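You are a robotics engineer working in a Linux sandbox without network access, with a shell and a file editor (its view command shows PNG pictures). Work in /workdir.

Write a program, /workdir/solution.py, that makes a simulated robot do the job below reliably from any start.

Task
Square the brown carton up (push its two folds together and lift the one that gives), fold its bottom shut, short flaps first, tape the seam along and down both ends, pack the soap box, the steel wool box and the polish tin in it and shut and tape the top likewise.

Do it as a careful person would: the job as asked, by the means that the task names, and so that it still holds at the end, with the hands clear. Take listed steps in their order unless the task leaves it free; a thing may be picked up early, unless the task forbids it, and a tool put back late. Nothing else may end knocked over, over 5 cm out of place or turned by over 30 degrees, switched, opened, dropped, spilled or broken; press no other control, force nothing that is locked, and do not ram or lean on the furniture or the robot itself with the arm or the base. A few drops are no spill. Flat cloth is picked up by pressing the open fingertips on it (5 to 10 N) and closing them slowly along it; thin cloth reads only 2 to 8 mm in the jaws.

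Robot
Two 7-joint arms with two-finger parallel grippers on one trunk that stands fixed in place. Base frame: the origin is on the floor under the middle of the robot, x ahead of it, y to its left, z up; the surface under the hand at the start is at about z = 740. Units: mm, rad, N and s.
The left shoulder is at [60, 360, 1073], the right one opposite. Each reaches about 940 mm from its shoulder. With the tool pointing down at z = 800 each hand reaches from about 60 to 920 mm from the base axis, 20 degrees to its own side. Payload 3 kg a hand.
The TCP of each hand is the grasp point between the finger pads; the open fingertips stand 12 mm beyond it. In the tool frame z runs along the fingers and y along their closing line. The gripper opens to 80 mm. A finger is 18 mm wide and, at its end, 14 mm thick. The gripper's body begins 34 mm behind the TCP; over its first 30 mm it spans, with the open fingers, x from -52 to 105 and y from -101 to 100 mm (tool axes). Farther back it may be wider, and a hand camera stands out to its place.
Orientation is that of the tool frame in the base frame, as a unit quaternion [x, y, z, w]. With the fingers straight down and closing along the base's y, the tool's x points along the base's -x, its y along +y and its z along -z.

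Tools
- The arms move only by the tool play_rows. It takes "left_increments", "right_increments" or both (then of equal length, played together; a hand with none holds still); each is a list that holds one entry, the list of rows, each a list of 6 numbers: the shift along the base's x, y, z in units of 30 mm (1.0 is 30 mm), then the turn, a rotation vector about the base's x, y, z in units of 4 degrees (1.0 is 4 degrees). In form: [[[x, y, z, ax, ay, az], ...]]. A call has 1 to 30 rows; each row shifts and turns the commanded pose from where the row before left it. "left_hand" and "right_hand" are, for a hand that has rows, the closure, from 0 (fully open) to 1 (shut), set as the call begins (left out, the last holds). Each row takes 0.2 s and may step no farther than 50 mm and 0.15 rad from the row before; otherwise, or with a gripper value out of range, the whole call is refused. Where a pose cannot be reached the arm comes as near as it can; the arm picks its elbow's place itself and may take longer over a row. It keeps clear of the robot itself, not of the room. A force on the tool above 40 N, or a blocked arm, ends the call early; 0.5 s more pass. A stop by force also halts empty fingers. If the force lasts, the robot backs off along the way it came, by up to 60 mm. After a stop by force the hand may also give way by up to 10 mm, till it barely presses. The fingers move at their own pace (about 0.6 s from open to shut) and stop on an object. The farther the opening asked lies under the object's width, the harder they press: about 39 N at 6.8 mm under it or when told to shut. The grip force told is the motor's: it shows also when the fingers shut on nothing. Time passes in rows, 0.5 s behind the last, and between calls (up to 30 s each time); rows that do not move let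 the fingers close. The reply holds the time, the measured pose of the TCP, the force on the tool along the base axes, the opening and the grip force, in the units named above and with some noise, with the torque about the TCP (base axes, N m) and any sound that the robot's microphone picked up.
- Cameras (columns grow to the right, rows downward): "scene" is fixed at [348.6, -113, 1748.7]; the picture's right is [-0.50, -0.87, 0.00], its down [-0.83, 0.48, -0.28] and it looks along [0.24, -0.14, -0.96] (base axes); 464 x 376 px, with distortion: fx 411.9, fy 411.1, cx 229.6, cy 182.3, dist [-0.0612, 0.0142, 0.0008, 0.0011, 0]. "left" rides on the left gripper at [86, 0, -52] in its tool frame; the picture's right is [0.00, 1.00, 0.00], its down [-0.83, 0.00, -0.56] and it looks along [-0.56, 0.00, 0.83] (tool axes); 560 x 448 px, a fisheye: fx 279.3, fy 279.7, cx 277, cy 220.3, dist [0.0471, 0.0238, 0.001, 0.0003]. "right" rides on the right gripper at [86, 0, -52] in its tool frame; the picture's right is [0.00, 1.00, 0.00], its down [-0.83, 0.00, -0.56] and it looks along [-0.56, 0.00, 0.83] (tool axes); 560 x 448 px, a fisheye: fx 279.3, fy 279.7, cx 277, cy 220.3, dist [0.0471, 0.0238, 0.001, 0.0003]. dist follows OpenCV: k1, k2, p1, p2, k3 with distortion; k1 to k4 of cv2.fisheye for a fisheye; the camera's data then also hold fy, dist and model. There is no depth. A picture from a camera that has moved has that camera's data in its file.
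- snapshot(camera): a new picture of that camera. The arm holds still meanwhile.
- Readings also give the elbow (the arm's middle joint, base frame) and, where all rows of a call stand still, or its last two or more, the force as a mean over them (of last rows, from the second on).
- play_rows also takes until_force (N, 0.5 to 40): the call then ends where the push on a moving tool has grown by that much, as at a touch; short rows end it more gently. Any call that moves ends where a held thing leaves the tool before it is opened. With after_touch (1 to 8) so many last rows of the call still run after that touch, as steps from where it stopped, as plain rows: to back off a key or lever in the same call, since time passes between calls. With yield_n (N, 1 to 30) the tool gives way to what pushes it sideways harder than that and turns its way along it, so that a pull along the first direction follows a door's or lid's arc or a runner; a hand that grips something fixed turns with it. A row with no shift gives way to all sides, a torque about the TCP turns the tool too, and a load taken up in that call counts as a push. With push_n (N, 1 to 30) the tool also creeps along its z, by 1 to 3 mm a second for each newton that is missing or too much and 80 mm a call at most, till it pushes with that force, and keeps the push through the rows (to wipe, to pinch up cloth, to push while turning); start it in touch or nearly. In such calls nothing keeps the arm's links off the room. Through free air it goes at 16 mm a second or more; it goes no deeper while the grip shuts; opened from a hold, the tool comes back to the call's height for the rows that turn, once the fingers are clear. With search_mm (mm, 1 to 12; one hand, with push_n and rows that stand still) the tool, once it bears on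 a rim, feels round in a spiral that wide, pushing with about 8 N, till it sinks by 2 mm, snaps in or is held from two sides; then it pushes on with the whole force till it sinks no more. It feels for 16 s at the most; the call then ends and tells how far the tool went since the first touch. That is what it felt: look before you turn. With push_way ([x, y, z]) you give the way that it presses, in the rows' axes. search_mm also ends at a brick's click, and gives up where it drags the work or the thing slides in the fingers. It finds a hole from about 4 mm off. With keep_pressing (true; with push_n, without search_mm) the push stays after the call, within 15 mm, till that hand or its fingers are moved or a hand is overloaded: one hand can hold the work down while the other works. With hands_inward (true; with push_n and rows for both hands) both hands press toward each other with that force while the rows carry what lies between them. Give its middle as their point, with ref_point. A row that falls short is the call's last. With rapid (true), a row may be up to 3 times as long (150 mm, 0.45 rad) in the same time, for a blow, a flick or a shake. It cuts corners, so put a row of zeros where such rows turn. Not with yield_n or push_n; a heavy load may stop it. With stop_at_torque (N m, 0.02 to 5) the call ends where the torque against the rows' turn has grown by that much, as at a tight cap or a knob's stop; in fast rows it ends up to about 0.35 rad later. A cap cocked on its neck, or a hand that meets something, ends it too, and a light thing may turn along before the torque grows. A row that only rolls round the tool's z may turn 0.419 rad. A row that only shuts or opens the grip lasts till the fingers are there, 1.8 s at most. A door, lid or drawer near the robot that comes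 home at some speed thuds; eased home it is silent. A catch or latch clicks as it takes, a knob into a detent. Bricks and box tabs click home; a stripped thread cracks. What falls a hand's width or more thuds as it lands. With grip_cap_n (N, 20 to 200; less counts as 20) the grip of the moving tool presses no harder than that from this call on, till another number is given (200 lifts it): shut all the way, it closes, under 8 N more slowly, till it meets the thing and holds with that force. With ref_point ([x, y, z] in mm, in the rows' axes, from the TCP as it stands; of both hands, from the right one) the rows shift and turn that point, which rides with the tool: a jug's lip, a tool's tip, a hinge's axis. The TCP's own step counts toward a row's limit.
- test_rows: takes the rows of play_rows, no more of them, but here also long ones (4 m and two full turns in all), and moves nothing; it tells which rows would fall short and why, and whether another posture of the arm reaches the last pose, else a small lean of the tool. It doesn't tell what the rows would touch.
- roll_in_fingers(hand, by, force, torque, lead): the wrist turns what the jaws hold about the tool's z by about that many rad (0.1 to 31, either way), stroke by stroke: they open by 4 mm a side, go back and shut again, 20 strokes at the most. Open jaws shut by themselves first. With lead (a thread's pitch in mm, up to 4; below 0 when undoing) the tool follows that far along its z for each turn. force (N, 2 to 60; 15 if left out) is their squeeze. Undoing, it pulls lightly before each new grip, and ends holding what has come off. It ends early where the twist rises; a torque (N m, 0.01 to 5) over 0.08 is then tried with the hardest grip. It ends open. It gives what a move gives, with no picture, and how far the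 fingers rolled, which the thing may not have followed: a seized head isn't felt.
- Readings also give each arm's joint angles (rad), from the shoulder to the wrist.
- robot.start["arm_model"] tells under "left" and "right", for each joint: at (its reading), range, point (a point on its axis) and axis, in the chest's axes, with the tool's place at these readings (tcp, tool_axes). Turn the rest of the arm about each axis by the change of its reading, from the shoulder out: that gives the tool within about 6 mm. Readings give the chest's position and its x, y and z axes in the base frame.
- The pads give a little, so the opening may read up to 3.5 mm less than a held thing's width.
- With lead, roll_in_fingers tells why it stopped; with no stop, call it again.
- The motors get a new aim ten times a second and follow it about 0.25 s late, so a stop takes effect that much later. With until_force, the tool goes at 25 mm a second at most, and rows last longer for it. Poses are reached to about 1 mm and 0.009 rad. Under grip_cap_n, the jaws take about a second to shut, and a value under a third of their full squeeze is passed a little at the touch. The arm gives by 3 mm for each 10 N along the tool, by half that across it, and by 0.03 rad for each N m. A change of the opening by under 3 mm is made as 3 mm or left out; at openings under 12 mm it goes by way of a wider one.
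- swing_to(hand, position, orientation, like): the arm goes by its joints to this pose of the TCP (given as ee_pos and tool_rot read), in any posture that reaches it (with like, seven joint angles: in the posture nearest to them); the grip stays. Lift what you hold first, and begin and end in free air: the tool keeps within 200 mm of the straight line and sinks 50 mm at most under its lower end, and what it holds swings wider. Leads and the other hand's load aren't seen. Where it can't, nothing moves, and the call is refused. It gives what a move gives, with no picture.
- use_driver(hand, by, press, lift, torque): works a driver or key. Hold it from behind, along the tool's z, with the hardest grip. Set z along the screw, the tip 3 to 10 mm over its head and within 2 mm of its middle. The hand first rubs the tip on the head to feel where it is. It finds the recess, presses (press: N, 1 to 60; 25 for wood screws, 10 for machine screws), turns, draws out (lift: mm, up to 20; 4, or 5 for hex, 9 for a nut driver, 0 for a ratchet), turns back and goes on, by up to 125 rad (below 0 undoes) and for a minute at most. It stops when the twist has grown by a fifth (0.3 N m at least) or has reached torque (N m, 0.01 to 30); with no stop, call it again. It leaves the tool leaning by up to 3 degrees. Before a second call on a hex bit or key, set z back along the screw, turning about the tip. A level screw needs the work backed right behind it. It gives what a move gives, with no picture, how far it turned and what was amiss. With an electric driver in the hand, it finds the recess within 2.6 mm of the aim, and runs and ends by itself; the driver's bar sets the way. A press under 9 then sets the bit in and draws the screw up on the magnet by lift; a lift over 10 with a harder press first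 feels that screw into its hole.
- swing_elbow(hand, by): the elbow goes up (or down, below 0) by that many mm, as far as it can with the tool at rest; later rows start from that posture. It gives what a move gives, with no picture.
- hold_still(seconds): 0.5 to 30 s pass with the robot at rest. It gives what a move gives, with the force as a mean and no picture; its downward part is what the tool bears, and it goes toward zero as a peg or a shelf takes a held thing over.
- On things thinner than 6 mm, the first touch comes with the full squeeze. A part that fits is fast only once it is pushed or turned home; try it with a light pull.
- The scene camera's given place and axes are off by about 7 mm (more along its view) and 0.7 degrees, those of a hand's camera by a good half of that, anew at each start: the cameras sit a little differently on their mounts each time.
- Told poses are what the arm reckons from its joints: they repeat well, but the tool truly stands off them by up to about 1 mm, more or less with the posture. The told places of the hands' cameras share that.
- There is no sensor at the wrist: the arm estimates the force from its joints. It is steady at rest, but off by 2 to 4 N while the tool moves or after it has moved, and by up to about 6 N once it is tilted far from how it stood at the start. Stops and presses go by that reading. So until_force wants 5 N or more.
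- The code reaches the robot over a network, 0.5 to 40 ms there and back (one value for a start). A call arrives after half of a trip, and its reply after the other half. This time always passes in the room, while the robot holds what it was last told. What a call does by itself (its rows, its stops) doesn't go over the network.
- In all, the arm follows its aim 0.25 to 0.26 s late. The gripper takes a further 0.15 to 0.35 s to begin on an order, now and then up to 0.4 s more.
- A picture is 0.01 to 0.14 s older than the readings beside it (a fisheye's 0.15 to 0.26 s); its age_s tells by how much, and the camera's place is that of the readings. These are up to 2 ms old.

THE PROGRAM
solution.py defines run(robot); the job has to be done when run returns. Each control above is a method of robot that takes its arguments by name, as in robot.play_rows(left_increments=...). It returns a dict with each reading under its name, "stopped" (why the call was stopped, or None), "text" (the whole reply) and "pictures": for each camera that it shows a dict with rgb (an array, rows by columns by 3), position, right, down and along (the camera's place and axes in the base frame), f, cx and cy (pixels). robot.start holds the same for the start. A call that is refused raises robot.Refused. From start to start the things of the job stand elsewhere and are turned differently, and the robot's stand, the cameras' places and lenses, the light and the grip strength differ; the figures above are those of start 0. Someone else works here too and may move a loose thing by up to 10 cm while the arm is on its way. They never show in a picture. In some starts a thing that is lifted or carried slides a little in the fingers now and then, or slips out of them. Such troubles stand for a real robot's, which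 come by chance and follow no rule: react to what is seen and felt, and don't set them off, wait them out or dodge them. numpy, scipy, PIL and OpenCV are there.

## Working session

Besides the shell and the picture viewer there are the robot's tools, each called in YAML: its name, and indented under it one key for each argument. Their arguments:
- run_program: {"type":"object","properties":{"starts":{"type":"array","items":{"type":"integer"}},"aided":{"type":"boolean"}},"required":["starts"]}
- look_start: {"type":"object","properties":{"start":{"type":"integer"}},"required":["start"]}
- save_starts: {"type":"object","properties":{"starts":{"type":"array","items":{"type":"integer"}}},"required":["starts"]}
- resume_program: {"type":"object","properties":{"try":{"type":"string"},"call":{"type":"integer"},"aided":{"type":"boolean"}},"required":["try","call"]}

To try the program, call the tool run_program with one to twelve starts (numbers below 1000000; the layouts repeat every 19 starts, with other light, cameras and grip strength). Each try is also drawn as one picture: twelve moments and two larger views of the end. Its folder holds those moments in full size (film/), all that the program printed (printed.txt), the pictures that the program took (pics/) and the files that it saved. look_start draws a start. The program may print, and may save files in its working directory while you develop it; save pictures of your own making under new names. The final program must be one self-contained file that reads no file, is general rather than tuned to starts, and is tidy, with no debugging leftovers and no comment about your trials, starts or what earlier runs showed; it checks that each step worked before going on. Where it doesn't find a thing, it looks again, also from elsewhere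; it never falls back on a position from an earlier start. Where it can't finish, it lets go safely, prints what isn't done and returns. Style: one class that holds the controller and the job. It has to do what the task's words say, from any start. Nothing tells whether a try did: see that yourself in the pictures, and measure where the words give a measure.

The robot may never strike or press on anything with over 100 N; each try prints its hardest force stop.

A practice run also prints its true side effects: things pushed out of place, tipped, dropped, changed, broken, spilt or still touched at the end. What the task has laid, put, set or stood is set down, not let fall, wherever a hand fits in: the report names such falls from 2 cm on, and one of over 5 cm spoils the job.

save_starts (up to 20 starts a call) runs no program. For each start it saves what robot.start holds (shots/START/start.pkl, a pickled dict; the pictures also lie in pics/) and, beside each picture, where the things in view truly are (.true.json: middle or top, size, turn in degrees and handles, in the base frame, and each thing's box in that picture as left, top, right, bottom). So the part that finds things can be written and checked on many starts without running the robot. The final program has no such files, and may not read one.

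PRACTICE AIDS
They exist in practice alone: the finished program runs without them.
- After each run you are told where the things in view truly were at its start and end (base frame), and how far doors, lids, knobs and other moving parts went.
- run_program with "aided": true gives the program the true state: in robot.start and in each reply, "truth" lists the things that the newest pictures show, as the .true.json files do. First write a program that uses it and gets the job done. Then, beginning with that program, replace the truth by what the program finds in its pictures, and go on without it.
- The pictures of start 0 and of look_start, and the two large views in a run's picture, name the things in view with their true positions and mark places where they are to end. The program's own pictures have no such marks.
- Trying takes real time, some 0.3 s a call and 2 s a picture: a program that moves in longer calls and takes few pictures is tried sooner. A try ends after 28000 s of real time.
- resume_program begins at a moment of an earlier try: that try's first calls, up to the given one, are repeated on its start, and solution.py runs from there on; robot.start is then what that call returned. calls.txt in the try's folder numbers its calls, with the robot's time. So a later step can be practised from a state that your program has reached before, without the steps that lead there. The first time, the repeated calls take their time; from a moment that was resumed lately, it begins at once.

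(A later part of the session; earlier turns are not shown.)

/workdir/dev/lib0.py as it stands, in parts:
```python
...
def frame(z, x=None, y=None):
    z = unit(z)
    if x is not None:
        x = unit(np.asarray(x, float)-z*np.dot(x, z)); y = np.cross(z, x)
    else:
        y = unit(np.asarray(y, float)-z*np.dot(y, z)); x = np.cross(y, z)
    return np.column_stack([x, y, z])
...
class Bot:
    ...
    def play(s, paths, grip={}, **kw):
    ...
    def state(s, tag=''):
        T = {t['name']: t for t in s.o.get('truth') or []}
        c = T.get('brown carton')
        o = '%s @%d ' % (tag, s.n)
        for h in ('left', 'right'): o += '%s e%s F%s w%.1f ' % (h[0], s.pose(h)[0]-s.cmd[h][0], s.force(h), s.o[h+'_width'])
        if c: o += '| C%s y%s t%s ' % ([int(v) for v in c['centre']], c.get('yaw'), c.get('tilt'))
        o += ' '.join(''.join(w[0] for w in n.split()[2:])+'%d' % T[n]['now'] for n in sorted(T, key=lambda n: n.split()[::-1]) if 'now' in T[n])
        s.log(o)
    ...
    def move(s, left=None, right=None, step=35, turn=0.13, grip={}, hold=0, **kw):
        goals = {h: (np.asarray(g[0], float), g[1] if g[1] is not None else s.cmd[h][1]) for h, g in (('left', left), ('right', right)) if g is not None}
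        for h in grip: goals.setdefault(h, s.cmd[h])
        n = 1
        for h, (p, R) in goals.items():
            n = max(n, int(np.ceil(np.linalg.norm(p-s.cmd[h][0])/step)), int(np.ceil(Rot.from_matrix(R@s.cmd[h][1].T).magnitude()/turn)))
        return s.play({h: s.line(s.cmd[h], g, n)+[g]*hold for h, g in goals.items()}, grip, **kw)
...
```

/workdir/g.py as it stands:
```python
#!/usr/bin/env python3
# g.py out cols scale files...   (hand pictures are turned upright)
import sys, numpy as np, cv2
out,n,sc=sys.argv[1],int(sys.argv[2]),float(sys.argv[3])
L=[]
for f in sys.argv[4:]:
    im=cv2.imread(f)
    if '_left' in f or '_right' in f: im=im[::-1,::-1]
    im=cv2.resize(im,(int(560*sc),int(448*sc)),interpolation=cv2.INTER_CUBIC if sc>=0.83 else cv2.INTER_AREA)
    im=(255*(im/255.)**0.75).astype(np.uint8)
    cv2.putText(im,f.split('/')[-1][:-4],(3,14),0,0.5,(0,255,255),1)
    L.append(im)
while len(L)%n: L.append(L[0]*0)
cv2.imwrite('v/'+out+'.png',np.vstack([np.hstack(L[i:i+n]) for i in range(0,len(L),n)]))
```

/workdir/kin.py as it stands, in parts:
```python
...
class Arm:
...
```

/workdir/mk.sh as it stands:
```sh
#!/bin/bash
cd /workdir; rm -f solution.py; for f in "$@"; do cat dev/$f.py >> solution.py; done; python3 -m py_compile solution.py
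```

run_program:
  starts: [0,7,11,12,17,18]
  aided: true

```text
start 0: the program ran to its end; ended at 12 s after 13 calls; force stops 0; side effects: none; picture: runs/014_start0/film.png
truly, at the start (base frame, mm): brown carton middle [503.0, -245.0, 742.0], turned -79.0 degrees; soap box middle [667.0, -18.0, 757.0], turned 109.0 degrees; brown carton inside top [459.0, -254.0, 818.0], turned -79.0 degrees; steel wool box middle [487.0, -31.0, 760.0], turned 38.0 degrees; polish tin middle [499.0, 118.0, 756.0], turned -109.0 degrees; orange cloth middle [763.0, 180.0, 766.0], its own corners [[837.0, 143.0, 743.0], [753.0, 228.0, 743.0], [665.0, 235.0, 743.0], [762.0, 56.0, 743.0]], 28% lying open; brown carton back wall middle [531.0, -393.0, 751.0], turned to 178.0 degrees (shut 90.0, open 0.0); brown carton back bottom flap middle [443.0, -409.0, 751.0], turned to 0.0 degrees (shut 90.0, open 0.0); brown carton back top flap middle [618.0, -376.0, 751.0], turned to 0.0 degrees (shut 90.0, open 0.0); brown carton front bottom flap middle [415.0, -262.0, 742.0], turned to 0.0 degrees (shut 90.0, open 0.0); brown carton left wall middle [496.0, -211.0, 748.0], turned to 2.0 degrees (shut 90.0, open 0.0); brown carton left bottom flap middle [413.0, -227.0, 748.0], turned to 0.0 degrees (shut 90.0, open 0.0); brown carton front top flap middle [590.0, -229.0, 742.0], turned to 0.0 degrees (shut 90.0, open 0.0); brown carton left top flap middle [580.0, -195.0, 748.0], turned to 0.0 degrees (shut 90.0, open 0.0); red tape gun middle [574.0, -586.0, 769.0], turned 10.0 degrees
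truly, at the end (base frame, mm): brown carton middle [503.0, -245.0, 742.0], turned -79.0 degrees; soap box middle [667.0, -18.0, 757.0], turned 109.0 degrees; brown carton inside top [459.0, -254.0, 818.0], turned -79.0 degrees; steel wool box middle [487.0, -31.0, 760.0], turned 38.0 degrees; polish tin middle [499.0, 118.0, 756.0], turned -109.0 degrees; brown carton left wall middle [496.0, -211.0, 748.0], turned to 2.0 degrees (shut 90.0, open 0.0); brown carton front bottom flap middle [415.0, -262.0, 742.0], turned to 0.0 degrees (shut 90.0, open 0.0); brown carton front top flap middle [590.0, -229.0, 742.0], turned to 0.0 degrees (shut 90.0, open 0.0); brown carton left bottom flap middle [413.0, -227.0, 748.0], turned to 0.0 degrees (shut 90.0, open 0.0); brown carton left top flap middle [580.0, -195.0, 748.0], turned to 0.0 degrees (shut 90.0, open 0.0); brown carton back wall middle [531.0, -393.0, 751.0], turned to 178.0 degrees (shut 90.0, open 0.0); brown carton back bottom flap middle [443.0, -409.0, 751.0], turned to 0.0 degrees (shut 90.0, open 0.0); brown carton back top flap middle [618.0, -376.0, 751.0], turned to 0.0 degrees (shut 90.0, open 0.0); orange cloth middle [763.0, 180.0, 766.0], its own corners [[837.0, 143.0, 743.0], [753.0, 228.0, 743.0], [665.0, 235.0, 743.0], [762.0, 56.0, 743.0]], 28% lying open; red tape gun middle [574.0, -586.0, 769.0], turned 10.0 degrees; carton leaflet middle [887.0, -265.0, 873.0], turned -81.0 degrees
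truly, parts that move: brown carton back wall turns from 90 (shut) to 0 (open) degrees: 178 at the start, 178 to 178 on the way, 178 at the end; brown carton back bottom flap turns from 90 (shut) to 0 (open) degrees: 0 at the start, 0 to 0 on the way, 0 at the end; brown carton back top flap turns from 90 (shut) to 0 (open) degrees: 0 at the start, 0 to 0 on the way, 0 at the end; brown carton front bottom flap turns from 90 (shut) to 0 (open) degrees: 0 at the start, 0 to 0 on the way, 0 at the end; brown carton left wall turns from 90 (shut) to 0 (open) degrees: 2 at the start, 2 to 2 on the way, 2 at the end; brown carton left bottom flap turns from 90 (shut) to 0 (open) degrees: 0 at the start, 0 to 0 on the way, 0 at the end; brown carton front top flap turns from 90 (shut) to 0 (open) degrees: 0 at the start, 0 to 0 on the way, 0 at the end; brown carton left top flap turns from 90 (shut) to 0 (open) degrees: 0 at the start, 0 to 0 on the way, 0 at the end

start 7: the program ran to its end; ended at 12 s after 13 calls; force stops 0; side effects: none; picture: runs/014_start7/film.png
truly, at the start (base frame, mm): brown carton middle [596.0, -45.0, 742.0], turned -65.0 degrees; soap box middle [791.0, 126.0, 757.0], turned 63.0 degrees; brown carton inside top [556.0, -64.0, 818.0], turned -65.0 degrees; steel wool box middle [671.0, 261.0, 760.0], turned -85.0 degrees; polish tin middle [499.0, 142.0, 756.0], turned 133.0 degrees; brown carton back bottom flap middle [579.0, -219.0, 751.0], turned to 0.0 degrees (shut 90.0, open 0.0); brown carton back wall middle [659.0, -182.0, 751.0], turned to 178.0 degrees (shut 90.0, open 0.0); red tape gun middle [674.0, -386.0, 769.0], turned 10.0 degrees; brown carton front bottom flap middle [516.0, -83.0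, 742.0], turned to 0.0 degrees (shut 90.0, open 0.0); brown carton back top flap middle [740.0, -144.0, 751.0], turned to 0.0 degrees (shut 90.0, open 0.0); brown carton left bottom flap middle [504.0, -49.0, 748.0], turned to 0.0 degrees (shut 90.0, open 0.0); brown carton left wall middle [581.0, -14.0, 748.0], turned to 2.0 degrees (shut 90.0, open 0.0); brown carton left top flap middle [659.0, 22.0, 748.0], turned to 0.0 degrees (shut 90.0, open 0.0); brown carton front top flap middle [677.0, -8.0, 742.0], turned to 0.0 degrees (shut 90.0, open 0.0)
truly, at the end (base frame, mm): brown carton middle [596.0, -45.0, 742.0], turned -65.0 degrees; soap box middle [791.0, 126.0, 757.0], turned 63.0 degrees; brown carton inside top [556.0, -64.0, 818.0], turned -65.0 degrees; steel wool box middle [671.0, 261.0, 760.0], turned -85.0 degrees; polish tin middle [499.0, 142.0, 756.0], turned 133.0 degrees; brown carton back bottom flap middle [579.0, -219.0, 751.0], turned to 0.0 degrees (shut 90.0, open 0.0); brown carton left wall middle [581.0, -14.0, 748.0], turned to 2.0 degrees (shut 90.0, open 0.0); brown carton left bottom flap middle [504.0, -49.0, 748.0], turned to 0.0 degrees (shut 90.0, open 0.0); brown carton back wall middle [659.0, -182.0, 751.0], turned to 178.0 degrees (shut 90.0, open 0.0); brown carton left top flap middle [659.0, 22.0, 748.0], turned to 0.0 degrees (shut 90.0, open 0.0); brown carton front bottom flap middle [516.0, -83.0, 742.0], turned to 0.0 degrees (shut 90.0, open 0.0); red tape gun middle [674.0, -386.0, 769.0], turned 10.0 degrees; brown carton front top flap middle [677.0, -8.0, 742.0], turned to 0.0 degrees (shut 90.0, open 0.0); brown carton back top flap middle [740.0, -144.0, 751.0], turned to 0.0 degrees (shut 90.0, open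 0.0)
truly, parts that move: brown carton back bottom flap turns from 90 (shut) to 0 (open) degrees: 0 at the start, 0 to 0 on the way, 0 at the end; brown carton back wall turns from 90 (shut) to 0 (open) degrees: 178 at the start, 178 to 178 on the way, 178 at the end; brown carton front bottom flap turns from 90 (shut) to 0 (open) degrees: 0 at the start, 0 to 0 on the way, 0 at the end; brown carton back top flap turns from 90 (shut) to 0 (open) degrees: 0 at the start, 0 to 0 on the way, 0 at the end; brown carton left bottom flap turns from 90 (shut) to 0 (open) degrees: 0 at the start, 0 to 0 on the way, 0 at the end; brown carton left wall turns from 90 (shut) to 0 (open) degrees: 2 at the start, 2 to 2 on the way, 2 at the end; brown carton left top flap turns from 90 (shut) to 0 (open) degrees: 0 at the start, 0 to 0 on the way, 0 at the end; brown carton front top flap turns from 90 (shut) to 0 (open) degrees: 0 at the start, 0 to 0 on the way, 0 at the end

start 11: the program ran to its end; ended at 12 s after 13 calls; force stops 0; side effects: none; picture: runs/014_start11/film.png
truly, at the start (base frame, mm): brown carton middle [660.0, -5.0, 742.0], turned -90.0 degrees; soap box middle [705.0, 173.0, 757.0], turned 142.0 degrees; brown carton inside top [615.0, -5.0, 818.0], turned -90.0 degrees; steel wool box middle [642.0, 293.0, 760.0], turned 139.0 degrees; polish tin middle [545.0, 182.0, 756.0], turned 101.0 degrees; brown carton back bottom flap middle [571.0, -155.0, 751.0], turned to 0.0 degrees (shut 90.0, open 0.0); brown carton back wall middle [660.0, -155.0, 751.0], turned to 178.0 degrees (shut 90.0, open 0.0); brown carton front bottom flap middle [571.0, -5.0, 742.0], turned to 0.0 degrees (shut 90.0, open 0.0); brown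 carton left bottom flap middle [575.0, 30.0, 748.0], turned to 0.0 degrees (shut 90.0, open 0.0); brown carton back top flap middle [749.0, -155.0, 751.0], turned to 0.0 degrees (shut 90.0, open 0.0); brown carton left wall middle [660.0, 30.0, 748.0], turned to 2.0 degrees (shut 90.0, open 0.0); red tape gun middle [724.0, -386.0, 769.0], turned 10.0 degrees; brown carton front top flap middle [749.0, -5.0, 742.0], turned to 0.0 degrees (shut 90.0, open 0.0); brown carton left top flap middle [745.0, 30.0, 748.0], turned to 0.0 degrees (shut 90.0, open 0.0)
truly, at the end (base frame, mm): brown carton middle [660.0, -5.0, 742.0], turned -90.0 degrees; soap box middle [705.0, 173.0, 757.0], turned 142.0 degrees; brown carton inside top [615.0, -5.0, 818.0], turned -90.0 degrees; steel wool box middle [642.0, 293.0, 760.0], turned 139.0 degrees; polish tin middle [545.0, 182.0, 756.0], turned 101.0 degrees; brown carton left bottom flap middle [575.0, 30.0, 748.0], turned to 0.0 degrees (shut 90.0, open 0.0); brown carton back bottom flap middle [571.0, -155.0, 751.0], turned to 0.0 degrees (shut 90.0, open 0.0); brown carton front bottom flap middle [571.0, -5.0, 742.0], turned to 0.0 degrees (shut 90.0, open 0.0); brown carton left wall middle [660.0, 30.0, 748.0], turned to 2.0 degrees (shut 90.0, open 0.0); brown carton back wall middle [660.0, -155.0, 751.0], turned to 178.0 degrees (shut 90.0, open 0.0); brown carton left top flap middle [745.0, 30.0, 748.0], turned to 0.0 degrees (shut 90.0, open 0.0); red tape gun middle [724.0, -386.0, 769.0], turned 10.0 degrees; brown carton back top flap middle [749.0, -155.0, 751.0], turned to 0.0 degrees (shut 90.0, open 0.0); brown carton front top flap middle [749.0, -5.0, 742.0], turned to 0.0 degrees (shut 90.0, open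 0.0)
truly, parts that move: brown carton back bottom flap turns from 90 (shut) to 0 (open) degrees: 0 at the start, 0 to 0 on the way, 0 at the end; brown carton back wall turns from 90 (shut) to 0 (open) degrees: 178 at the start, 178 to 178 on the way, 178 at the end; brown carton front bottom flap turns from 90 (shut) to 0 (open) degrees: 0 at the start, 0 to 0 on the way, 0 at the end; brown carton left bottom flap turns from 90 (shut) to 0 (open) degrees: 0 at the start, 0 to 0 on the way, 0 at the end; brown carton back top flap turns from 90 (shut) to 0 (open) degrees: 0 at the start, 0 to 0 on the way, 0 at the end; brown carton left wall turns from 90 (shut) to 0 (open) degrees: 2 at the start, 2 to 2 on the way, 2 at the end; brown carton front top flap turns from 90 (shut) to 0 (open) degrees: 0 at the start, 0 to 0 on the way, 0 at the end; brown carton left top flap turns from 90 (shut) to 0 (open) degrees: 0 at the start, 0 to 0 on the way, 0 at the end

start 12: the program ran to its end; ended at 13 s after 13 calls; force stops 0; side effects: none; picture: runs/014_start12/film.png
truly, at the start (base frame, mm): brown carton middle [668.0, -170.0, 742.0], turned -93.0 degrees; soap box middle [764.0, 33.0, 757.0], turned -165.0 degrees; brown carton inside top [624.0, -168.0, 818.0], turned -93.0 degrees; steel wool box middle [670.0, 160.0, 760.0], turned 163.0 degrees; polish tin middle [538.0, 138.0, 756.0], turned 89.0 degrees; brown carton back bottom flap middle [572.0, -315.0, 751.0], turned to 0.0 degrees (shut 90.0, open 0.0); brown carton front bottom flap middle [580.0, -165.0, 742.0], turned to 0.0 degrees (shut 90.0, open 0.0); brown carton left bottom flap middle [585.0, -131.0, 748.0], turned to 0.0 degrees (shut 90.0, open 0.0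); brown carton back wall middle [661.0, -320.0, 751.0], turned to 178.0 degrees (shut 90.0, open 0.0); brown carton left wall middle [670.0, -135.0, 748.0], turned to 2.0 degrees (shut 90.0, open 0.0); brown carton back top flap middle [750.0, -324.0, 751.0], turned to 0.0 degrees (shut 90.0, open 0.0); brown carton left top flap middle [755.0, -139.0, 748.0], turned to 0.0 degrees (shut 90.0, open 0.0); brown carton front top flap middle [757.0, -174.0, 742.0], turned to 0.0 degrees (shut 90.0, open 0.0); orange cloth middle [863.0, 230.0, 766.0], its own corners [[937.0, 193.0, 743.0], [853.0, 278.0, 743.0], [765.0, 285.0, 743.0], [862.0, 106.0, 743.0]], 28% lying open
truly, at the end (base frame, mm): brown carton middle [668.0, -170.0, 742.0], turned -93.0 degrees; soap box middle [764.0, 33.0, 757.0], turned -165.0 degrees; brown carton inside top [624.0, -168.0, 818.0], turned -93.0 degrees; steel wool box middle [670.0, 160.0, 760.0], turned 163.0 degrees; polish tin middle [538.0, 138.0, 756.0], turned 89.0 degrees; brown carton back bottom flap middle [572.0, -315.0, 751.0], turned to 0.0 degrees (shut 90.0, open 0.0); brown carton front bottom flap middle [580.0, -165.0, 742.0], turned to 0.0 degrees (shut 90.0, open 0.0); brown carton back wall middle [661.0, -320.0, 751.0], turned to 178.0 degrees (shut 90.0, open 0.0); brown carton left bottom flap middle [585.0, -131.0, 748.0], turned to 0.0 degrees (shut 90.0, open 0.0); brown carton left wall middle [670.0, -135.0, 748.0], turned to 2.0 degrees (shut 90.0, open 0.0); brown carton back top flap middle [750.0, -324.0, 751.0], turned to 0.0 degrees (shut 90.0, open 0.0); brown carton front top flap middle [757.0, -174.0, 742.0], turned to 0.0 degrees (shut 90.0, open 0.0); brown carton left top flap middle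 [755.0, -139.0, 748.0], turned to 0.0 degrees (shut 90.0, open 0.0); red tape gun middle [674.0, -536.0, 769.0], turned 10.0 degrees; orange cloth middle [863.0, 230.0, 766.0], its own corners [[937.0, 193.0, 743.0], [853.0, 278.0, 743.0], [765.0, 285.0, 743.0], [862.0, 106.0, 743.0]], 28% lying open; carton leaflet middle [939.0, -230.0, 873.0], turned -90.0 degrees
truly, parts that move: brown carton back bottom flap turns from 90 (shut) to 0 (open) degrees: 0 at the start, 0 to 0 on the way, 0 at the end; brown carton front bottom flap turns from 90 (shut) to 0 (open) degrees: 0 at the start, 0 to 0 on the way, 0 at the end; brown carton left bottom flap turns from 90 (shut) to 0 (open) degrees: 0 at the start, 0 to 0 on the way, 0 at the end; brown carton back wall turns from 90 (shut) to 0 (open) degrees: 178 at the start, 178 to 178 on the way, 178 at the end; brown carton left wall turns from 90 (shut) to 0 (open) degrees: 2 at the start, 2 to 2 on the way, 2 at the end; brown carton back top flap turns from 90 (shut) to 0 (open) degrees: 0 at the start, 0 to 0 on the way, 0 at the end; brown carton left top flap turns from 90 (shut) to 0 (open) degrees: 0 at the start, 0 to 0 on the way, 0 at the end; brown carton front top flap turns from 90 (shut) to 0 (open) degrees: 0 at the start, 0 to 0 on the way, 0 at the end

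start 17: the program ran to its end; ended at 14 s after 13 calls; force stops 0; side effects: none; picture: runs/014_start17/film.png
truly, at the start (base frame, mm): brown carton middle [593.0, -106.0, 742.0], turned -73.0 degrees; soap box middle [622.0, 86.0, 757.0], turned 14.0 degrees; brown carton inside top [550.0, -119.0, 818.0], turned -73.0 degrees; steel wool box middle [405.0, 131.0, 760.0], turned 96.0 degrees; polish tin middle [576.0, 188.0, 756.0], turned -86.0 degrees; brown carton back bottom flap middle [551.0, -275.0, 751.0], turned to 0.0 degrees (shut 90.0, open 0.0); brown carton front bottom flap middle [508.0, -131.0, 742.0], turned to 0.0 degrees (shut 90.0, open 0.0); brown carton left bottom flap middle [501.0, -97.0, 748.0], turned to 0.0 degrees (shut 90.0, open 0.0); brown carton back wall middle [636.0, -249.0, 751.0], turned to 178.0 degrees (shut 90.0, open 0.0); orange cloth middle [763.0, 280.0, 766.0], its own corners [[837.0, 243.0, 743.0], [753.0, 328.0, 743.0], [665.0, 335.0, 743.0], [762.0, 156.0, 743.0]], 28% lying open; brown carton left wall middle [583.0, -72.0, 748.0], turned to 2.0 degrees (shut 90.0, open 0.0); brown carton back top flap middle [721.0, -224.0, 751.0], turned to 0.0 degrees (shut 90.0, open 0.0); brown carton front top flap middle [678.0, -80.0, 742.0], turned to 0.0 degrees (shut 90.0, open 0.0); brown carton left top flap middle [664.0, -48.0, 748.0], turned to 0.0 degrees (shut 90.0, open 0.0); red tape gun middle [574.0, -486.0, 769.0], turned 10.0 degrees
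truly, at the end (base frame, mm): brown carton middle [593.0, -106.0, 742.0], turned -73.0 degrees; soap box middle [622.0, 86.0, 757.0], turned 14.0 degrees; brown carton inside top [550.0, -119.0, 818.0], turned -73.0 degrees; steel wool box middle [405.0, 131.0, 760.0], turned 96.0 degrees; polish tin middle [576.0, 188.0, 756.0], turned -86.0 degrees; brown carton back bottom flap middle [551.0, -275.0, 751.0], turned to 0.0 degrees (shut 90.0, open 0.0); brown carton back wall middle [636.0, -249.0, 751.0], turned to 178.0 degrees (shut 90.0, open 0.0); brown carton front bottom flap middle [508.0, -131.0, 742.0], turned to 0.0 degrees (shut 90.0, open 0.0); brown carton left bottom flap middle [501.0, -97.0, 748.0], turned to 0.0 degrees (shut 90.0, open 0.0); brown carton left wall middle [583.0, -72.0, 748.0], turned to 2.0 degrees (shut 90.0, open 0.0); red tape gun middle [574.0, -486.0, 769.0], turned 10.0 degrees; brown carton back top flap middle [721.0, -224.0, 751.0], turned to 0.0 degrees (shut 90.0, open 0.0); brown carton left top flap middle [664.0, -48.0, 748.0], turned to 0.0 degrees (shut 90.0, open 0.0); brown carton front top flap middle [678.0, -80.0, 742.0], turned to 0.0 degrees (shut 90.0, open 0.0); orange cloth middle [763.0, 280.0, 766.0], its own corners [[837.0, 243.0, 743.0], [753.0, 328.0, 743.0], [665.0, 335.0, 743.0], [762.0, 156.0, 743.0]], 28% lying open; carton leaflet middle [919.0, -109.0, 873.0], turned -92.0 degrees
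truly, parts that move: brown carton back bottom flap turns from 90 (shut) to 0 (open) degrees: 0 at the start, 0 to 0 on the way, 0 at the end; brown carton front bottom flap turns from 90 (shut) to 0 (open) degrees: 0 at the start, 0 to 0 on the way, 0 at the end; brown carton left bottom flap turns from 90 (shut) to 0 (open) degrees: 0 at the start, 0 to 0 on the way, 0 at the end; brown carton back wall turns from 90 (shut) to 0 (open) degrees: 178 at the start, 178 to 178 on the way, 178 at the end; brown carton left wall turns from 90 (shut) to 0 (open) degrees: 2 at the start, 2 to 2 on the way, 2 at the end; brown carton back top flap turns from 90 (shut) to 0 (open) degrees: 0 at the start, 0 to 0 on the way, 0 at the end; brown carton front top flap turns from 90 (shut) to 0 (open) degrees: 0 at the start, 0 to 0 on the way, 0 at the end; brown carton left top flap turns from 90 (shut) to 0 (open) degrees: 0 at the start, 0 to 0 on the way, 0 at the end

start 18: the program ran to its end; ended at 15 s after 13 calls; force stops 0; side effects: none; picture: runs/014_start18/film.png
truly, at the start (base frame, mm): brown carton middle [421.0, -221.0, 742.0], turned -76.0 degrees; soap box middle [525.0, 120.0, 757.0], turned -98.0 degrees; brown carton inside top [378.0, -232.0, 818.0], turned -76.0 degrees; steel wool box middle [493.0, -12.0, 760.0], turned -25.0 degrees; polish tin middle [337.0, 95.0, 756.0], turned 177.0 degrees; brown carton back wall middle [457.0, -367.0, 751.0], turned to 178.0 degrees (shut 90.0, open 0.0); brown carton left wall middle [413.0, -187.0, 748.0], turned to 2.0 degrees (shut 90.0, open 0.0); brown carton front top flap middle [507.0, -200.0, 742.0], turned to 0.0 degrees (shut 90.0, open 0.0); brown carton back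 top flap middle [543.0, -346.0, 751.0], turned to 0.0 degrees (shut 90.0, open 0.0); brown carton left top flap middle [495.0, -167.0, 748.0], turned to 0.0 degrees (shut 90.0, open 0.0); brown carton front bottom flap middle [335.0, -242.0, 742.0], turned to 0.0 degrees (shut 90.0, open 0.0); brown carton back bottom flap middle [370.0, -388.0, 751.0], turned to 0.0 degrees (shut 90.0, open 0.0); brown carton left bottom flap middle [330.0, -207.0, 748.0], turned to 0.0 degrees (shut 90.0, open 0.0); orange cloth middle [713.0, 230.0, 766.0], its own corners [[787.0, 193.0, 743.0], [703.0, 278.0, 743.0], [615.0, 285.0, 743.0], [712.0, 106.0, 743.0]], 28% lying open; red tape gun middle [524.0, -536.0, 769.0], turned 10.0 degrees; carton leaflet middle [780.0, -136.0, 873.0], turned -85.0 degrees
truly, at the end (base frame, mm): brown carton middle [421.0, -221.0, 742.0], turned -76.0 degrees; soap box middle [525.0, 120.0, 757.0], turned -98.0 degrees; brown carton inside top [378.0, -232.0, 818.0], turned -76.0 degrees; steel wool box middle [493.0, -12.0, 760.0], turned -25.0 degrees; polish tin middle [337.0, 95.0, 756.0], turned 177.0 degrees; brown carton back top flap middle [543.0, -346.0, 751.0], turned to 0.0 degrees (shut 90.0, open 0.0); brown carton front top flap middle [507.0, -200.0, 742.0], turned to 0.0 degrees (shut 90.0, open 0.0); brown carton back wall middle [457.0, -367.0, 751.0], turned to 178.0 degrees (shut 90.0, open 0.0); brown carton left top flap middle [495.0, -167.0, 748.0], turned to 0.0 degrees (shut 90.0, open 0.0); brown carton left wall middle [413.0, -187.0, 748.0], turned to 2.0 degrees (shut 90.0, open 0.0); brown carton back bottom flap middle [370.0, -388.0, 751.0], turned to 0.0 degrees (shut 90.0, open 0.0); brown carton front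 bottom flap middle [335.0, -242.0, 742.0], turned to 0.0 degrees (shut 90.0, open 0.0); brown carton left bottom flap middle [330.0, -207.0, 748.0], turned to 0.0 degrees (shut 90.0, open 0.0); orange cloth middle [713.0, 230.0, 766.0], its own corners [[787.0, 193.0, 743.0], [703.0, 278.0, 743.0], [615.0, 285.0, 743.0], [712.0, 106.0, 743.0]], 28% lying open; red tape gun middle [524.0, -536.0, 769.0], turned 10.0 degrees; carton leaflet middle [780.0, -136.0, 873.0], turned -85.0 degrees
truly, parts that move: brown carton back wall turns from 90 (shut) to 0 (open) degrees: 178 at the start, 178 to 178 on the way, 178 at the end; brown carton left wall turns from 90 (shut) to 0 (open) degrees: 2 at the start, 2 to 2 on the way, 2 at the end; brown carton front top flap turns from 90 (shut) to 0 (open) degrees: 0 at the start, 0 to 0 on the way, 0 at the end; brown carton back top flap turns from 90 (shut) to 0 (open) degrees: 0 at the start, 0 to 0 on the way, 0 at the end; brown carton left top flap turns from 90 (shut) to 0 (open) degrees: 0 at the start, 0 to 0 on the way, 0 at the end; brown carton front bottom flap turns from 90 (shut) to 0 (open) degrees: 0 at the start, 0 to 0 on the way, 0 at the end; brown carton back bottom flap turns from 90 (shut) to 0 (open) degrees: 0 at the start, 0 to 0 on the way, 0 at the end; brown carton left bottom flap turns from 90 (shut) to 0 (open) degrees: 0 at the start, 0 to 0 on the way, 0 at the end
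```

```bash
cd /workdir; for d in runs/01[4-9]*; do echo $d; cut -c1-150 $d/log.txt | tail -n 3; done
```

```text
runs/014_start0
   note@10: left hand out of reach, approached as far as the arm can: row 6 (row 6: joint 2, 5 at its end (1 is at the shoulder); short by 5.0 mm and 
 @10 l e[ -8.4  53.8 -56.3] F[-2.4  3.  -2.6] w80.1 r e[-15.7  19.9 -65.3] F[-1.5 -3.1 -3.1] w80.1 | C[503, -245, 742] y-79.0 t0 bbf0 fbf0 lbf0 btf0 f
1798072625.33805 11.8
runs/014_start11
   note@10: stopped in row 5 (right hand): the arm was blocked (forearm on something outside); the commanded pose is now the measured one
 @10 l e[0. 0. 0.] F[-0.7 -0.2 -1.5] w80.0 r e[0. 0. 0.] F[ 0.9 -2.5  4. ] w80.0 | C[660, -5, 742] y-90.0 t0 bbf0 fbf0 lbf0 btf0 ftf0 ltf0 bw178 lw2
1798072634.0913084 11.8
runs/014_start12
   note@10: stopped in row 7 (right hand): the arm was blocked; the commanded pose is now the measured one
 @10 l e[0. 0. 0.] F[0.1 2.1 5.9] w80.1 r e[0. 0. 0.] F[-1.9  0.9  1.3] w80.1 | C[668, -170, 742] y-93.0 t0 bbf0 fbf0 lbf0 btf0 ftf0 ltf0 bw178 lw2
1798072624.4248717 13.1
runs/014_start17
   note@10: stopped in row 6 (right hand): the arm was blocked (forearm on something outside); the commanded pose is now the measured one
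 @10 l e[0. 0. 0.] F[-2.8 -2.7  0.5] w80.0 r e[0. 0. 0.] F[ 0.2 -0.1 -2.5] w80.0 | C[593, -106, 742] y-73.0 t0 bbf0 fbf0 lbf0 btf0 ftf0 ltf0 bw178 lw2
1798072649.8562849 14.4
runs/014_start18
   note@10: stopped in row 7 (right hand): the arm was blocked; the commanded pose is now the measured one
 @10 l e[0. 0. 0.] F[-5.5  0.  -0.1] w80.0 r e[0. 0. 0.] F[ 1.8  2.5 -0.4] w80.0 | C[421, -221, 742] y-76.0 t0 bbf0 fbf0 lbf0 btf0 ftf0 ltf0 bw178 lw2
1798072626.4237666 14.4
runs/014_start7
   note@10: stopped in row 5 (right hand): the arm was blocked (forearm on something outside); the commanded pose is now the measured one
 @10 l e[0. 0. 0.] F[-2.4 -2.4  5.2] w80.0 r e[0. 0. 0.] F[ 0.7 -0.9  1.3] w80.0 | C[596, -45, 742] y-65.0 t0 bbf0 fbf0 lbf0 rbf0 btf0 ftf0 ltf0 bw178
1798072649.853656 11.5
```

```bash
cd /workdir && cut -c1-260 runs/014_start0/log.txt | grep -v '^ @'; ./g.py a 4 0.65 runs/014_start7/pics/0{02,03,05,06,08,09}_*.png runs/014_start7/pics/013_scene.png runs/014_start0/pics/013_scene.png; python3 -c "
import kin,numpy as np
np.set_printoptions(precision=2,suppress=True)
a=kin.Arm('right');print(a.lim.T);print(a.pt);print(a.ax);print(a.at,a.tcp)"
```

```text
   note@10: left hand out of reach, approached as far as the arm can: row 6 (row 6: joint 2, 5 at its end (1 is at the shoulder); short by 5.0 mm and 0.07 rad)
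1798072625.33805 11.8
[[-2.86 -1.73 -2.86  0.1  -2.86 -0.58 -3.65]
 [ 2.86  1.73  2.86  3.04  2.86  3.12  2.08]]
[[  60.  -360.  1073. ]
 [  60.  -360.  1073. ]
 [ -35.6 -356.6 1374.2]
 [  43.  -358.9 1399.1]
 [ 405.9 -369.8 1249.4]
 [ 405.9 -369.8 1249.4]
 [ 493.8 -372.4 1142.3]]
[[ 0.    0.    1.  ]
 [ 0.04  1.    0.  ]
 [-0.3   0.01  0.95]
 [ 0.03  1.   -0.  ]
 [ 0.82 -0.03 -0.57]
 [ 0.03  1.   -0.  ]
 [-0.   -0.   -1.  ]]
[-0.04 -0.31  0.01  2.48  0.    0.97 -0.03] [ 493.7 -372.5 1042.3][ WARN:0@0.080] global loadsave.cpp:275 findDecoder imread_('runs/014_start7/pics/008_*.png'): can't open/read file: check file path/integrity
Traceback (most recent call last):
  File "/workdir/./g.py", line 9, in <module>
    im=cv2.resize(im,(int(560*sc),int(448*sc)),interpolation=cv2.INTER_CUBIC if sc>=0.83 else cv2.INTER_AREA)
cv2.error: OpenCV(4.12.0) /io/opencv/modules/imgproc/src/resize.cpp:4208: error: (-215:Assertion failed) !ssize.empty() in function 'resize'
```

View /workdir/v/a.png

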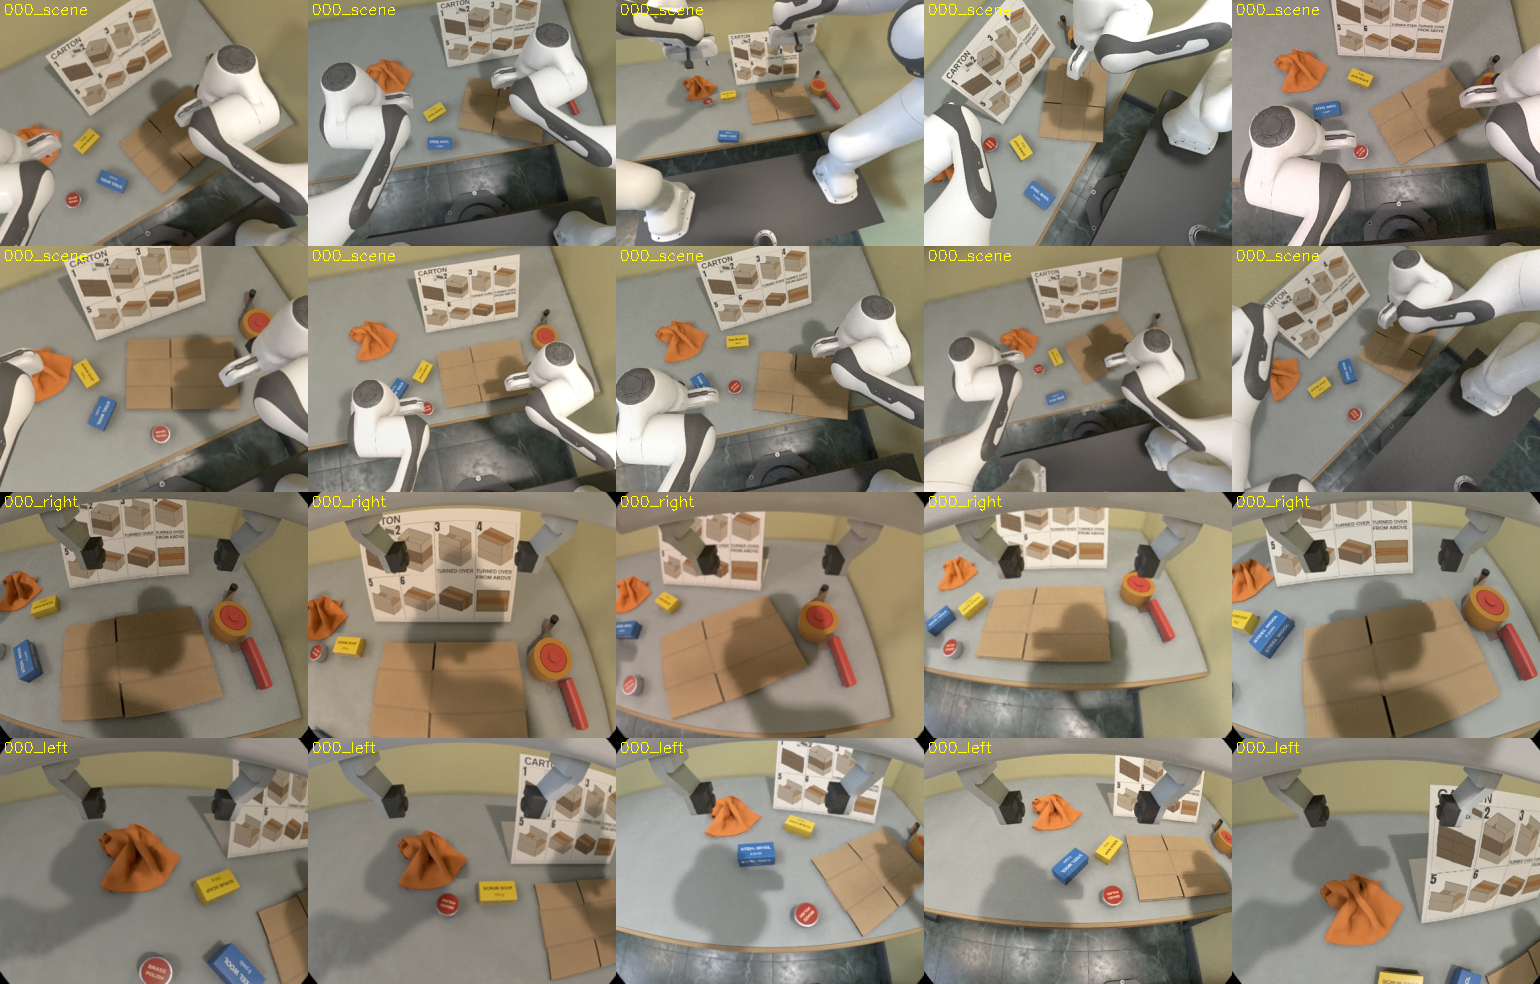

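```bash
cd /workdir && cat runs/011_start9/log.txt | cut -c1-200; head -3 runs/011_start9/calls.txt; ls runs/014_start7/pics; cat > dev/e1.py <<'EOF'
def run(robot):
    b = Bot(robot)
    P=np.array([558,-190,0.])
    def pose(n, half, zh, ang, r, beta, off=0):
        be=np.radians(beta); t=np.radians(ang)
        z=n*np.cos(be)-Z*np.sin(be); up=n*np.sin(be)+Z*np.cos(be)
        R=frame(z, x=-X)
        e=n*np.sin(t)+Z*np.cos(t); m=-n*np.cos(t)+Z*np.sin(t)
        c=P-n*half+zh*Z+e*r+m*(1.75+off+max(0,-14*up@m))
        return c-12*z-40*up, R
    def both(ang,r,off=0): return {h:pose(n,112,913,ang,r,np.interp(ang,[60,130],[62,70]),off) for h,n in (('left',-Y),('right',Y))}
    rr=lambda t: np.interp(t,[0,60,130],[45,42,38])
    def arc(t0,t1,hold=2):
        Q=[both(t,rr(t)) for t in np.linspace(t0,t1,int(abs(t1-t0)/9)+2)[1:]]
        b.play({h:[p[h] for p in Q]+[Q[-1][h]]*hold for h in Q[0]}); b.state('arc%d t%.0f'%(t1,b.o['t']))
    b.move(**both(0,100,40),grip={'left':80,'right':80},hold=1); b.state('above')
    b.move(**both(0,45,3),hold=2); b.state('beside')
    arc(0,45); arc(45,90); arc(90,130); arc(130,137); arc(137,55)
    for w in (4,10,25):
        arc(55,137)
        b.move(**both(137,38),hold=w*5-1); b.state('held%d'%w); arc(137,55,0); arc(55,55,5); arc(55,55,25)
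    b.move(**both(0,100,40),hold=1); b.state('above')
EOF
./mk.sh lib0 e1
```

```text
above @1 l e[ 0.2 -0.5  0.4] F[-3.3 -3.6 -0.8] w80.0 r e[ 0.7  0.4 -0.4] F[-0.9 -3.5 -0.6] w80.0 | C[481, -190, 866] y-90.0 t90 bbf0 fbf0 lbf0 rbf0 btf1 ftf0 ltf0 rtf0 bw90 lw89 rw89
beside @2 l e[-0.7 -1.1 -0.1] F[-2.  -1.9 -2. ] w80.0 r e[ 0.5  0.  -0.5] F[ 1.3 -1.7 -0.3] w80.0 | C[481, -190, 866] y-90.0 t90 bbf0 fbf0 lbf0 rbf0 btf1 ftf0 ltf0 rtf0 bw90 lw89 rw89
arc45 @3 l e[0.5 1.6 0.1] F[-4.2  4.6  0.1] w79.4 r e[ 0.3 -2.2 -0.1] F[ 0.2 -8.4  2.9] w79.4 | C[482, -189, 866] y-90.0 t90 bbf0 fbf0 lbf43 rbf43 btf1 ftf0 ltf0 rtf0 bw90 lw89 rw89
arc90 @4 l e[-0.1 -1.1  2.6] F[-2.1 -2.8  4.2] w80.0 r e[0.3 0.6 1.6] F[-1.3 -0.6  5.6] w80.0 | C[481, -190, 866] y-90.0 t90 bbf0 fbf0 lbf86 rbf87 btf0 ftf0 ltf0 rtf0 bw90 lw89 rw89
arc130 @5 l e[-0.8 -2.6  1.7] F[-1.6 -6.3  2.7] w80.0 r e[0.  2.2 0.3] F[-1.1  1.1  4.4] w80.0 | C[481, -190, 866] y-90.0 t90 bbf0 fbf0 lbf125 rbf127 btf0 ftf1 ltf0 rtf0 bw90 lw89 rw89
arc138 @6 l e[-0.8 -2.4  1.2] F[-1.9 -6.   2.4] w80.0 r e[ 0.3  2.  -0.1] F[-0.5  1.3  3.6] w80.0 | C[481, -190, 866] y-90.0 t90 bbf0 fbf0 lbf134 rbf136 btf0 ftf0 ltf0 rtf0 bw90 lw89 rw89
arc143 @7 l e[-0.8 -2.8  1.2] F[-1.5 -6.6  1.7] w80.0 r e[ 0.2  2.3 -0.1] F[-1.8  1.8  1.5] w80.0 | C[481, -190, 866] y-90.0 t90 bbf0 fbf0 lbf139 rbf140 btf0 ftf0 ltf0 rtf0 bw90 lw89 rw89
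arc60 @9 l e[-0.2 -0.9  0.8] F[-3.8 -2.2 -0.4] w80.0 r e[ 0.  -0.2 -0.3] F[ 0.7 -1.9 -0.9] w80.0 | C[481, -189, 866] y-90.0 t90 bbf0 fbf0 lbf75 rbf76 btf0 ftf0 ltf0 rtf0 bw90 lw89 rw89
arc143 @10 l e[-0.5 -1.1  0.5] F[-2.5 -5.   4. ] w80.0 r e[ 0.3  0.8 -0.4] F[1.5 1.4 3.1] w80.0 | C[481, -188, 866] y-90.0 t90 bbf0 fbf0 lbf141 rbf142 btf0 ftf0 ltf0 rtf0 bw91 lw88 rw88
held10 @12 l e[-0.5 -1.   0.4] F[-2.4 -4.7  3.8] w80.0 r e[ 0.2  0.8 -0.4] F[1.2 1.2 3.1] w80.0 | C[481, -188, 866] y-90.0 t90 bbf0 fbf0 lbf141 rbf142 btf0 ftf0 ltf0 rtf0 bw91 lw88 rw88
arc60 @13 l e[-0.5 -0.6  0.7] F[-3.3 -2.  -1.5] w80.0 r e[ 0.2 -0.  -0.3] F[ 1.5 -3.   1. ] w80.0 | C[481, -188, 866] y-90.0 t90 bbf0 fbf0 lbf85 rbf86 btf0 ftf0 ltf0 rtf0 bw91 lw88 rw88
arc143 @14 l e[-1.2 -1.6  0.9] F[-2.2 -5.3  1.1] w80.0 r e[0.4 0.2 0. ] F[-1.4  0.4  4.4] w80.0 | C[481, -189, 866] y-90.0 t90 bbf0 fbf0 lbf140 rbf143 btf1 ftf0 ltf0 rtf0 bw91 lw88 rw88
held10 @16 l e[-1.1 -1.6  0.9] F[-2.1 -5.1  1. ] w80.0 r e[0.3 0.2 0. ] F[-1.5  0.5  4.2] w80.0 | C[481, -189, 866] y-90.0 t90 bbf0 fbf0 lbf140 rbf143 btf1 ftf0 ltf0 rtf0 bw91 lw88 rw88
arc60 @17 l e[-0.3 -0.3  0.7] F[-2.1 -2.  -1.5] w80.0 r e[ 0.3 -0.  -0.3] F[-0.3 -3.4  0.1] w80.0 | C[481, -188, 866] y-90.0 t90 bbf0 fbf0 lbf85 rbf86 btf1 ftf0 ltf0 rtf0 bw91 lw88 rw88
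arc143 @18 l e[-1.1 -1.3  0.4] F[-1.8 -5.7  0.3] w80.0 r e[ 0.1  0.6 -0.2] F[-2.2  1.6  4.1] w80.0 | C[480, -188, 866] y-89.0 t90 bbf0 fbf0 lbf140 rbf143 btf0 ftf0 ltf0 rtf0 bw91 lw88 rw88
held20 @22 l e[-1.1 -1.3  0.4] F[-2.  -5.5  0.4] w80.0 r e[ 0.1  0.6 -0.2] F[-2.1  1.8  4.3] w80.0 | C[480, -188, 866] y-89.0 t90 bbf0 fbf0 lbf140 rbf143 btf0 ftf0 ltf0 rtf0 bw91 lw88 rw88
arc60 @23 l e[-0.3 -0.4  0.6] F[-3.5 -1.4 -2.1] w80.0 r e[ 0.2 -0.6 -0.7] F[ 1.4 -2.3  0.4] w80.0 | C[481, -188, 866] y-90.0 t90 bbf0 fbf0 lbf85 rbf87 btf0 ftf0 ltf0 rtf0 bw91 lw88 rw88
above @24 l e[-0.1 -0.7  0.5] F[-2.2 -2.7 -1.4] w80.0 r e[ 0.  -0.4 -0. ] F[ 1.3 -2.3 -0.4] w80.0 | C[481, -188, 866] y-90.0 t90 bbf0 fbf0 lbf85 rbf87 btf0 ftf0 ltf0 rtf0 bw91 lw88 rw88
above @26 l e[ 0.  -0.5  0.5] F[-2.3 -2.5 -1.4] w80.0 r e[ 0.  -0.1 -0.2] F[ 1.1 -2.4 -0.8] w80.0 | C[481, -188, 866] y-90.0 t90 bbf0 fbf0 lbf85 rbf87 btf0 ftf0 ltf0 rtf0 bw91 lw88 rw88
1 4.0 s play_rows
2 6.3 s play_rows
3 7.8 s play_rows
000_left.json
000_left.png
000_right.json
000_right.png
000_scene.json
000_scene.png
002_left.json
002_left.png
003_right.json
003_right.png
005_left.json
005_left.png
006_right.json
006_right.png
009_left.json
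009_left.png
010_right.json
010_right.png
012_left.json
012_left.png
013_right.json
013_right.png
014_scene.json
014_scene.png
```

resume_program:
  try: "008_start9"
  call: 50
  aided: true

```text
start 9: the program ran to its end; ended at 187 s after 28 calls; force stops 0; side effects: none; picture: runs/015_start9/film.png
truly, at the start (base frame, mm): brown carton middle [593.0, -142.0, 742.0], turned -113.0 degrees; soap box middle [680.0, 79.0, 757.0], turned -169.0 degrees; brown carton inside top [552.0, -124.0, 818.0], turned -113.0 degrees; steel wool box middle [537.0, 79.0, 760.0], turned 134.0 degrees; polish tin middle [403.0, -63.0, 756.0], turned -105.0 degrees; brown carton back bottom flap middle [452.0, -245.0, 751.0], turned to 0.0 degrees (shut 90.0, open 0.0); brown carton back wall middle [534.0, -280.0, 751.0], turned to 178.0 degrees (shut 90.0, open 0.0); orange cloth middle [763.0, 230.0, 766.0], its own corners [[837.0, 193.0, 743.0], [753.0, 278.0, 743.0], [665.0, 285.0, 743.0], [762.0, 106.0, 743.0]], 28% lying open; brown carton back top flap middle [616.0, -315.0, 751.0], turned to 0.0 degrees (shut 90.0, open 0.0); brown carton front bottom flap middle [512.0, -107.0, 742.0], turned to 0.0 degrees (shut 90.0, open 0.0); brown carton left bottom flap middle [529.0, -76.0, 748.0], turned to 0.0 degrees (shut 90.0, open 0.0); red tape gun middle [574.0, -536.0, 769.0], turned 10.0 degrees; brown carton left wall middle [607.0, -110.0, 748.0], turned to 2.0 degrees (shut 90.0, open 0.0); brown carton front top flap middle [675.0, -177.0, 742.0], turned to 0.0 degrees (shut 90.0, open 0.0); brown carton left top flap middle [685.0, -143.0, 748.0], turned to 0.0 degrees (shut 90.0, open 0.0)
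truly, at the end (base frame, mm): brown carton middle [480.0, -189.0, 866.0], turned -89.0 degrees; brown carton inside top [557.0, -188.0, 911.0], turned -89.0 degrees; polish tin middle [403.0, -63.0, 756.0], turned -105.0 degrees; brown carton left bottom flap middle [555.0, -116.0, 919.0], turned to 82.1 degrees (shut 90.0, open 0.0); brown carton right bottom flap middle [559.0, -264.0, 918.0], turned to 83.3 degrees (shut 90.0, open 0.0); brown carton right wall middle [558.0, -302.0, 866.0], turned to 88.3 degrees (shut 90.0, open 0.0); brown carton left wall middle [556.0, -78.0, 866.0], turned to 88.3 degrees (shut 90.0, open 0.0); brown carton back bottom flap middle [634.0, -191.0, 955.0], turned to 0.0 degrees (shut 90.0, open 0.0); brown carton front bottom flap middle [480.0, -189.0, 955.0], turned to 0.1 degrees (shut 90.0, open 0.0); brown carton right top flap middle [558.0, -302.0, 782.0], turned to -0.0 degrees (shut 90.0, open 0.0); brown carton left top flap middle [556.0, -78.0, 782.0], turned to -0.0 degrees (shut 90.0, open 0.0); brown carton back wall middle [634.0, -191.0, 866.0], turned to 91.7 degrees (shut 90.0, open 0.0); red tape gun middle [574.0, -536.0, 769.0], turned 10.0 degrees; brown carton back top flap middle [633.0, -191.0, 778.0], turned to 0.7 degrees (shut 90.0, open 0.0); brown carton front top flap middle [481.0, -189.0, 778.0], turned to 0.7 degrees (shut 90.0, open 0.0); orange cloth middle [763.0, 230.0, 766.0], its own corners [[837.0, 193.0, 743.0], [753.0, 278.0, 743.0], [665.0, 285.0, 743.0], [762.0, 106.0, 743.0]], 28% lying open
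truly, parts that move: brown carton back bottom flap turns from 90 (shut) to 0 (open) degrees: 0 at the start, 0 to 0 on the way, 0 at the end; brown carton back wall turns from 90 (shut) to 0 (open) degrees: 178 at the start, 90.5 to 178 on the way, 91.7 at the end; brown carton back top flap turns from 90 (shut) to 0 (open) degrees: 0 at the start, 0 to 1.1 on the way, 0.7 at the end; brown carton front bottom flap turns from 90 (shut) to 0 (open) degrees: 0 at the start, 0 to 0.1 on the way, 0.1 at the end; brown carton left bottom flap turns from 90 (shut) to 0 (open) degrees: 0 at the start, 0 to 135.6 on the way, 82.1 at the end; brown carton left wall turns from 90 (shut) to 0 (open) degrees: 2 at the start, 2 to 89.5 on the way, 88.3 at the end; brown carton front top flap turns from 90 (shut) to 0 (open) degrees: 0 at the start, 0 to 1.1 on the way, 0.7 at the end; brown carton left top flap turns from 90 (shut) to 0 (open) degrees: 0 at the start, 0 to 0 on the way, -0 at the end
```

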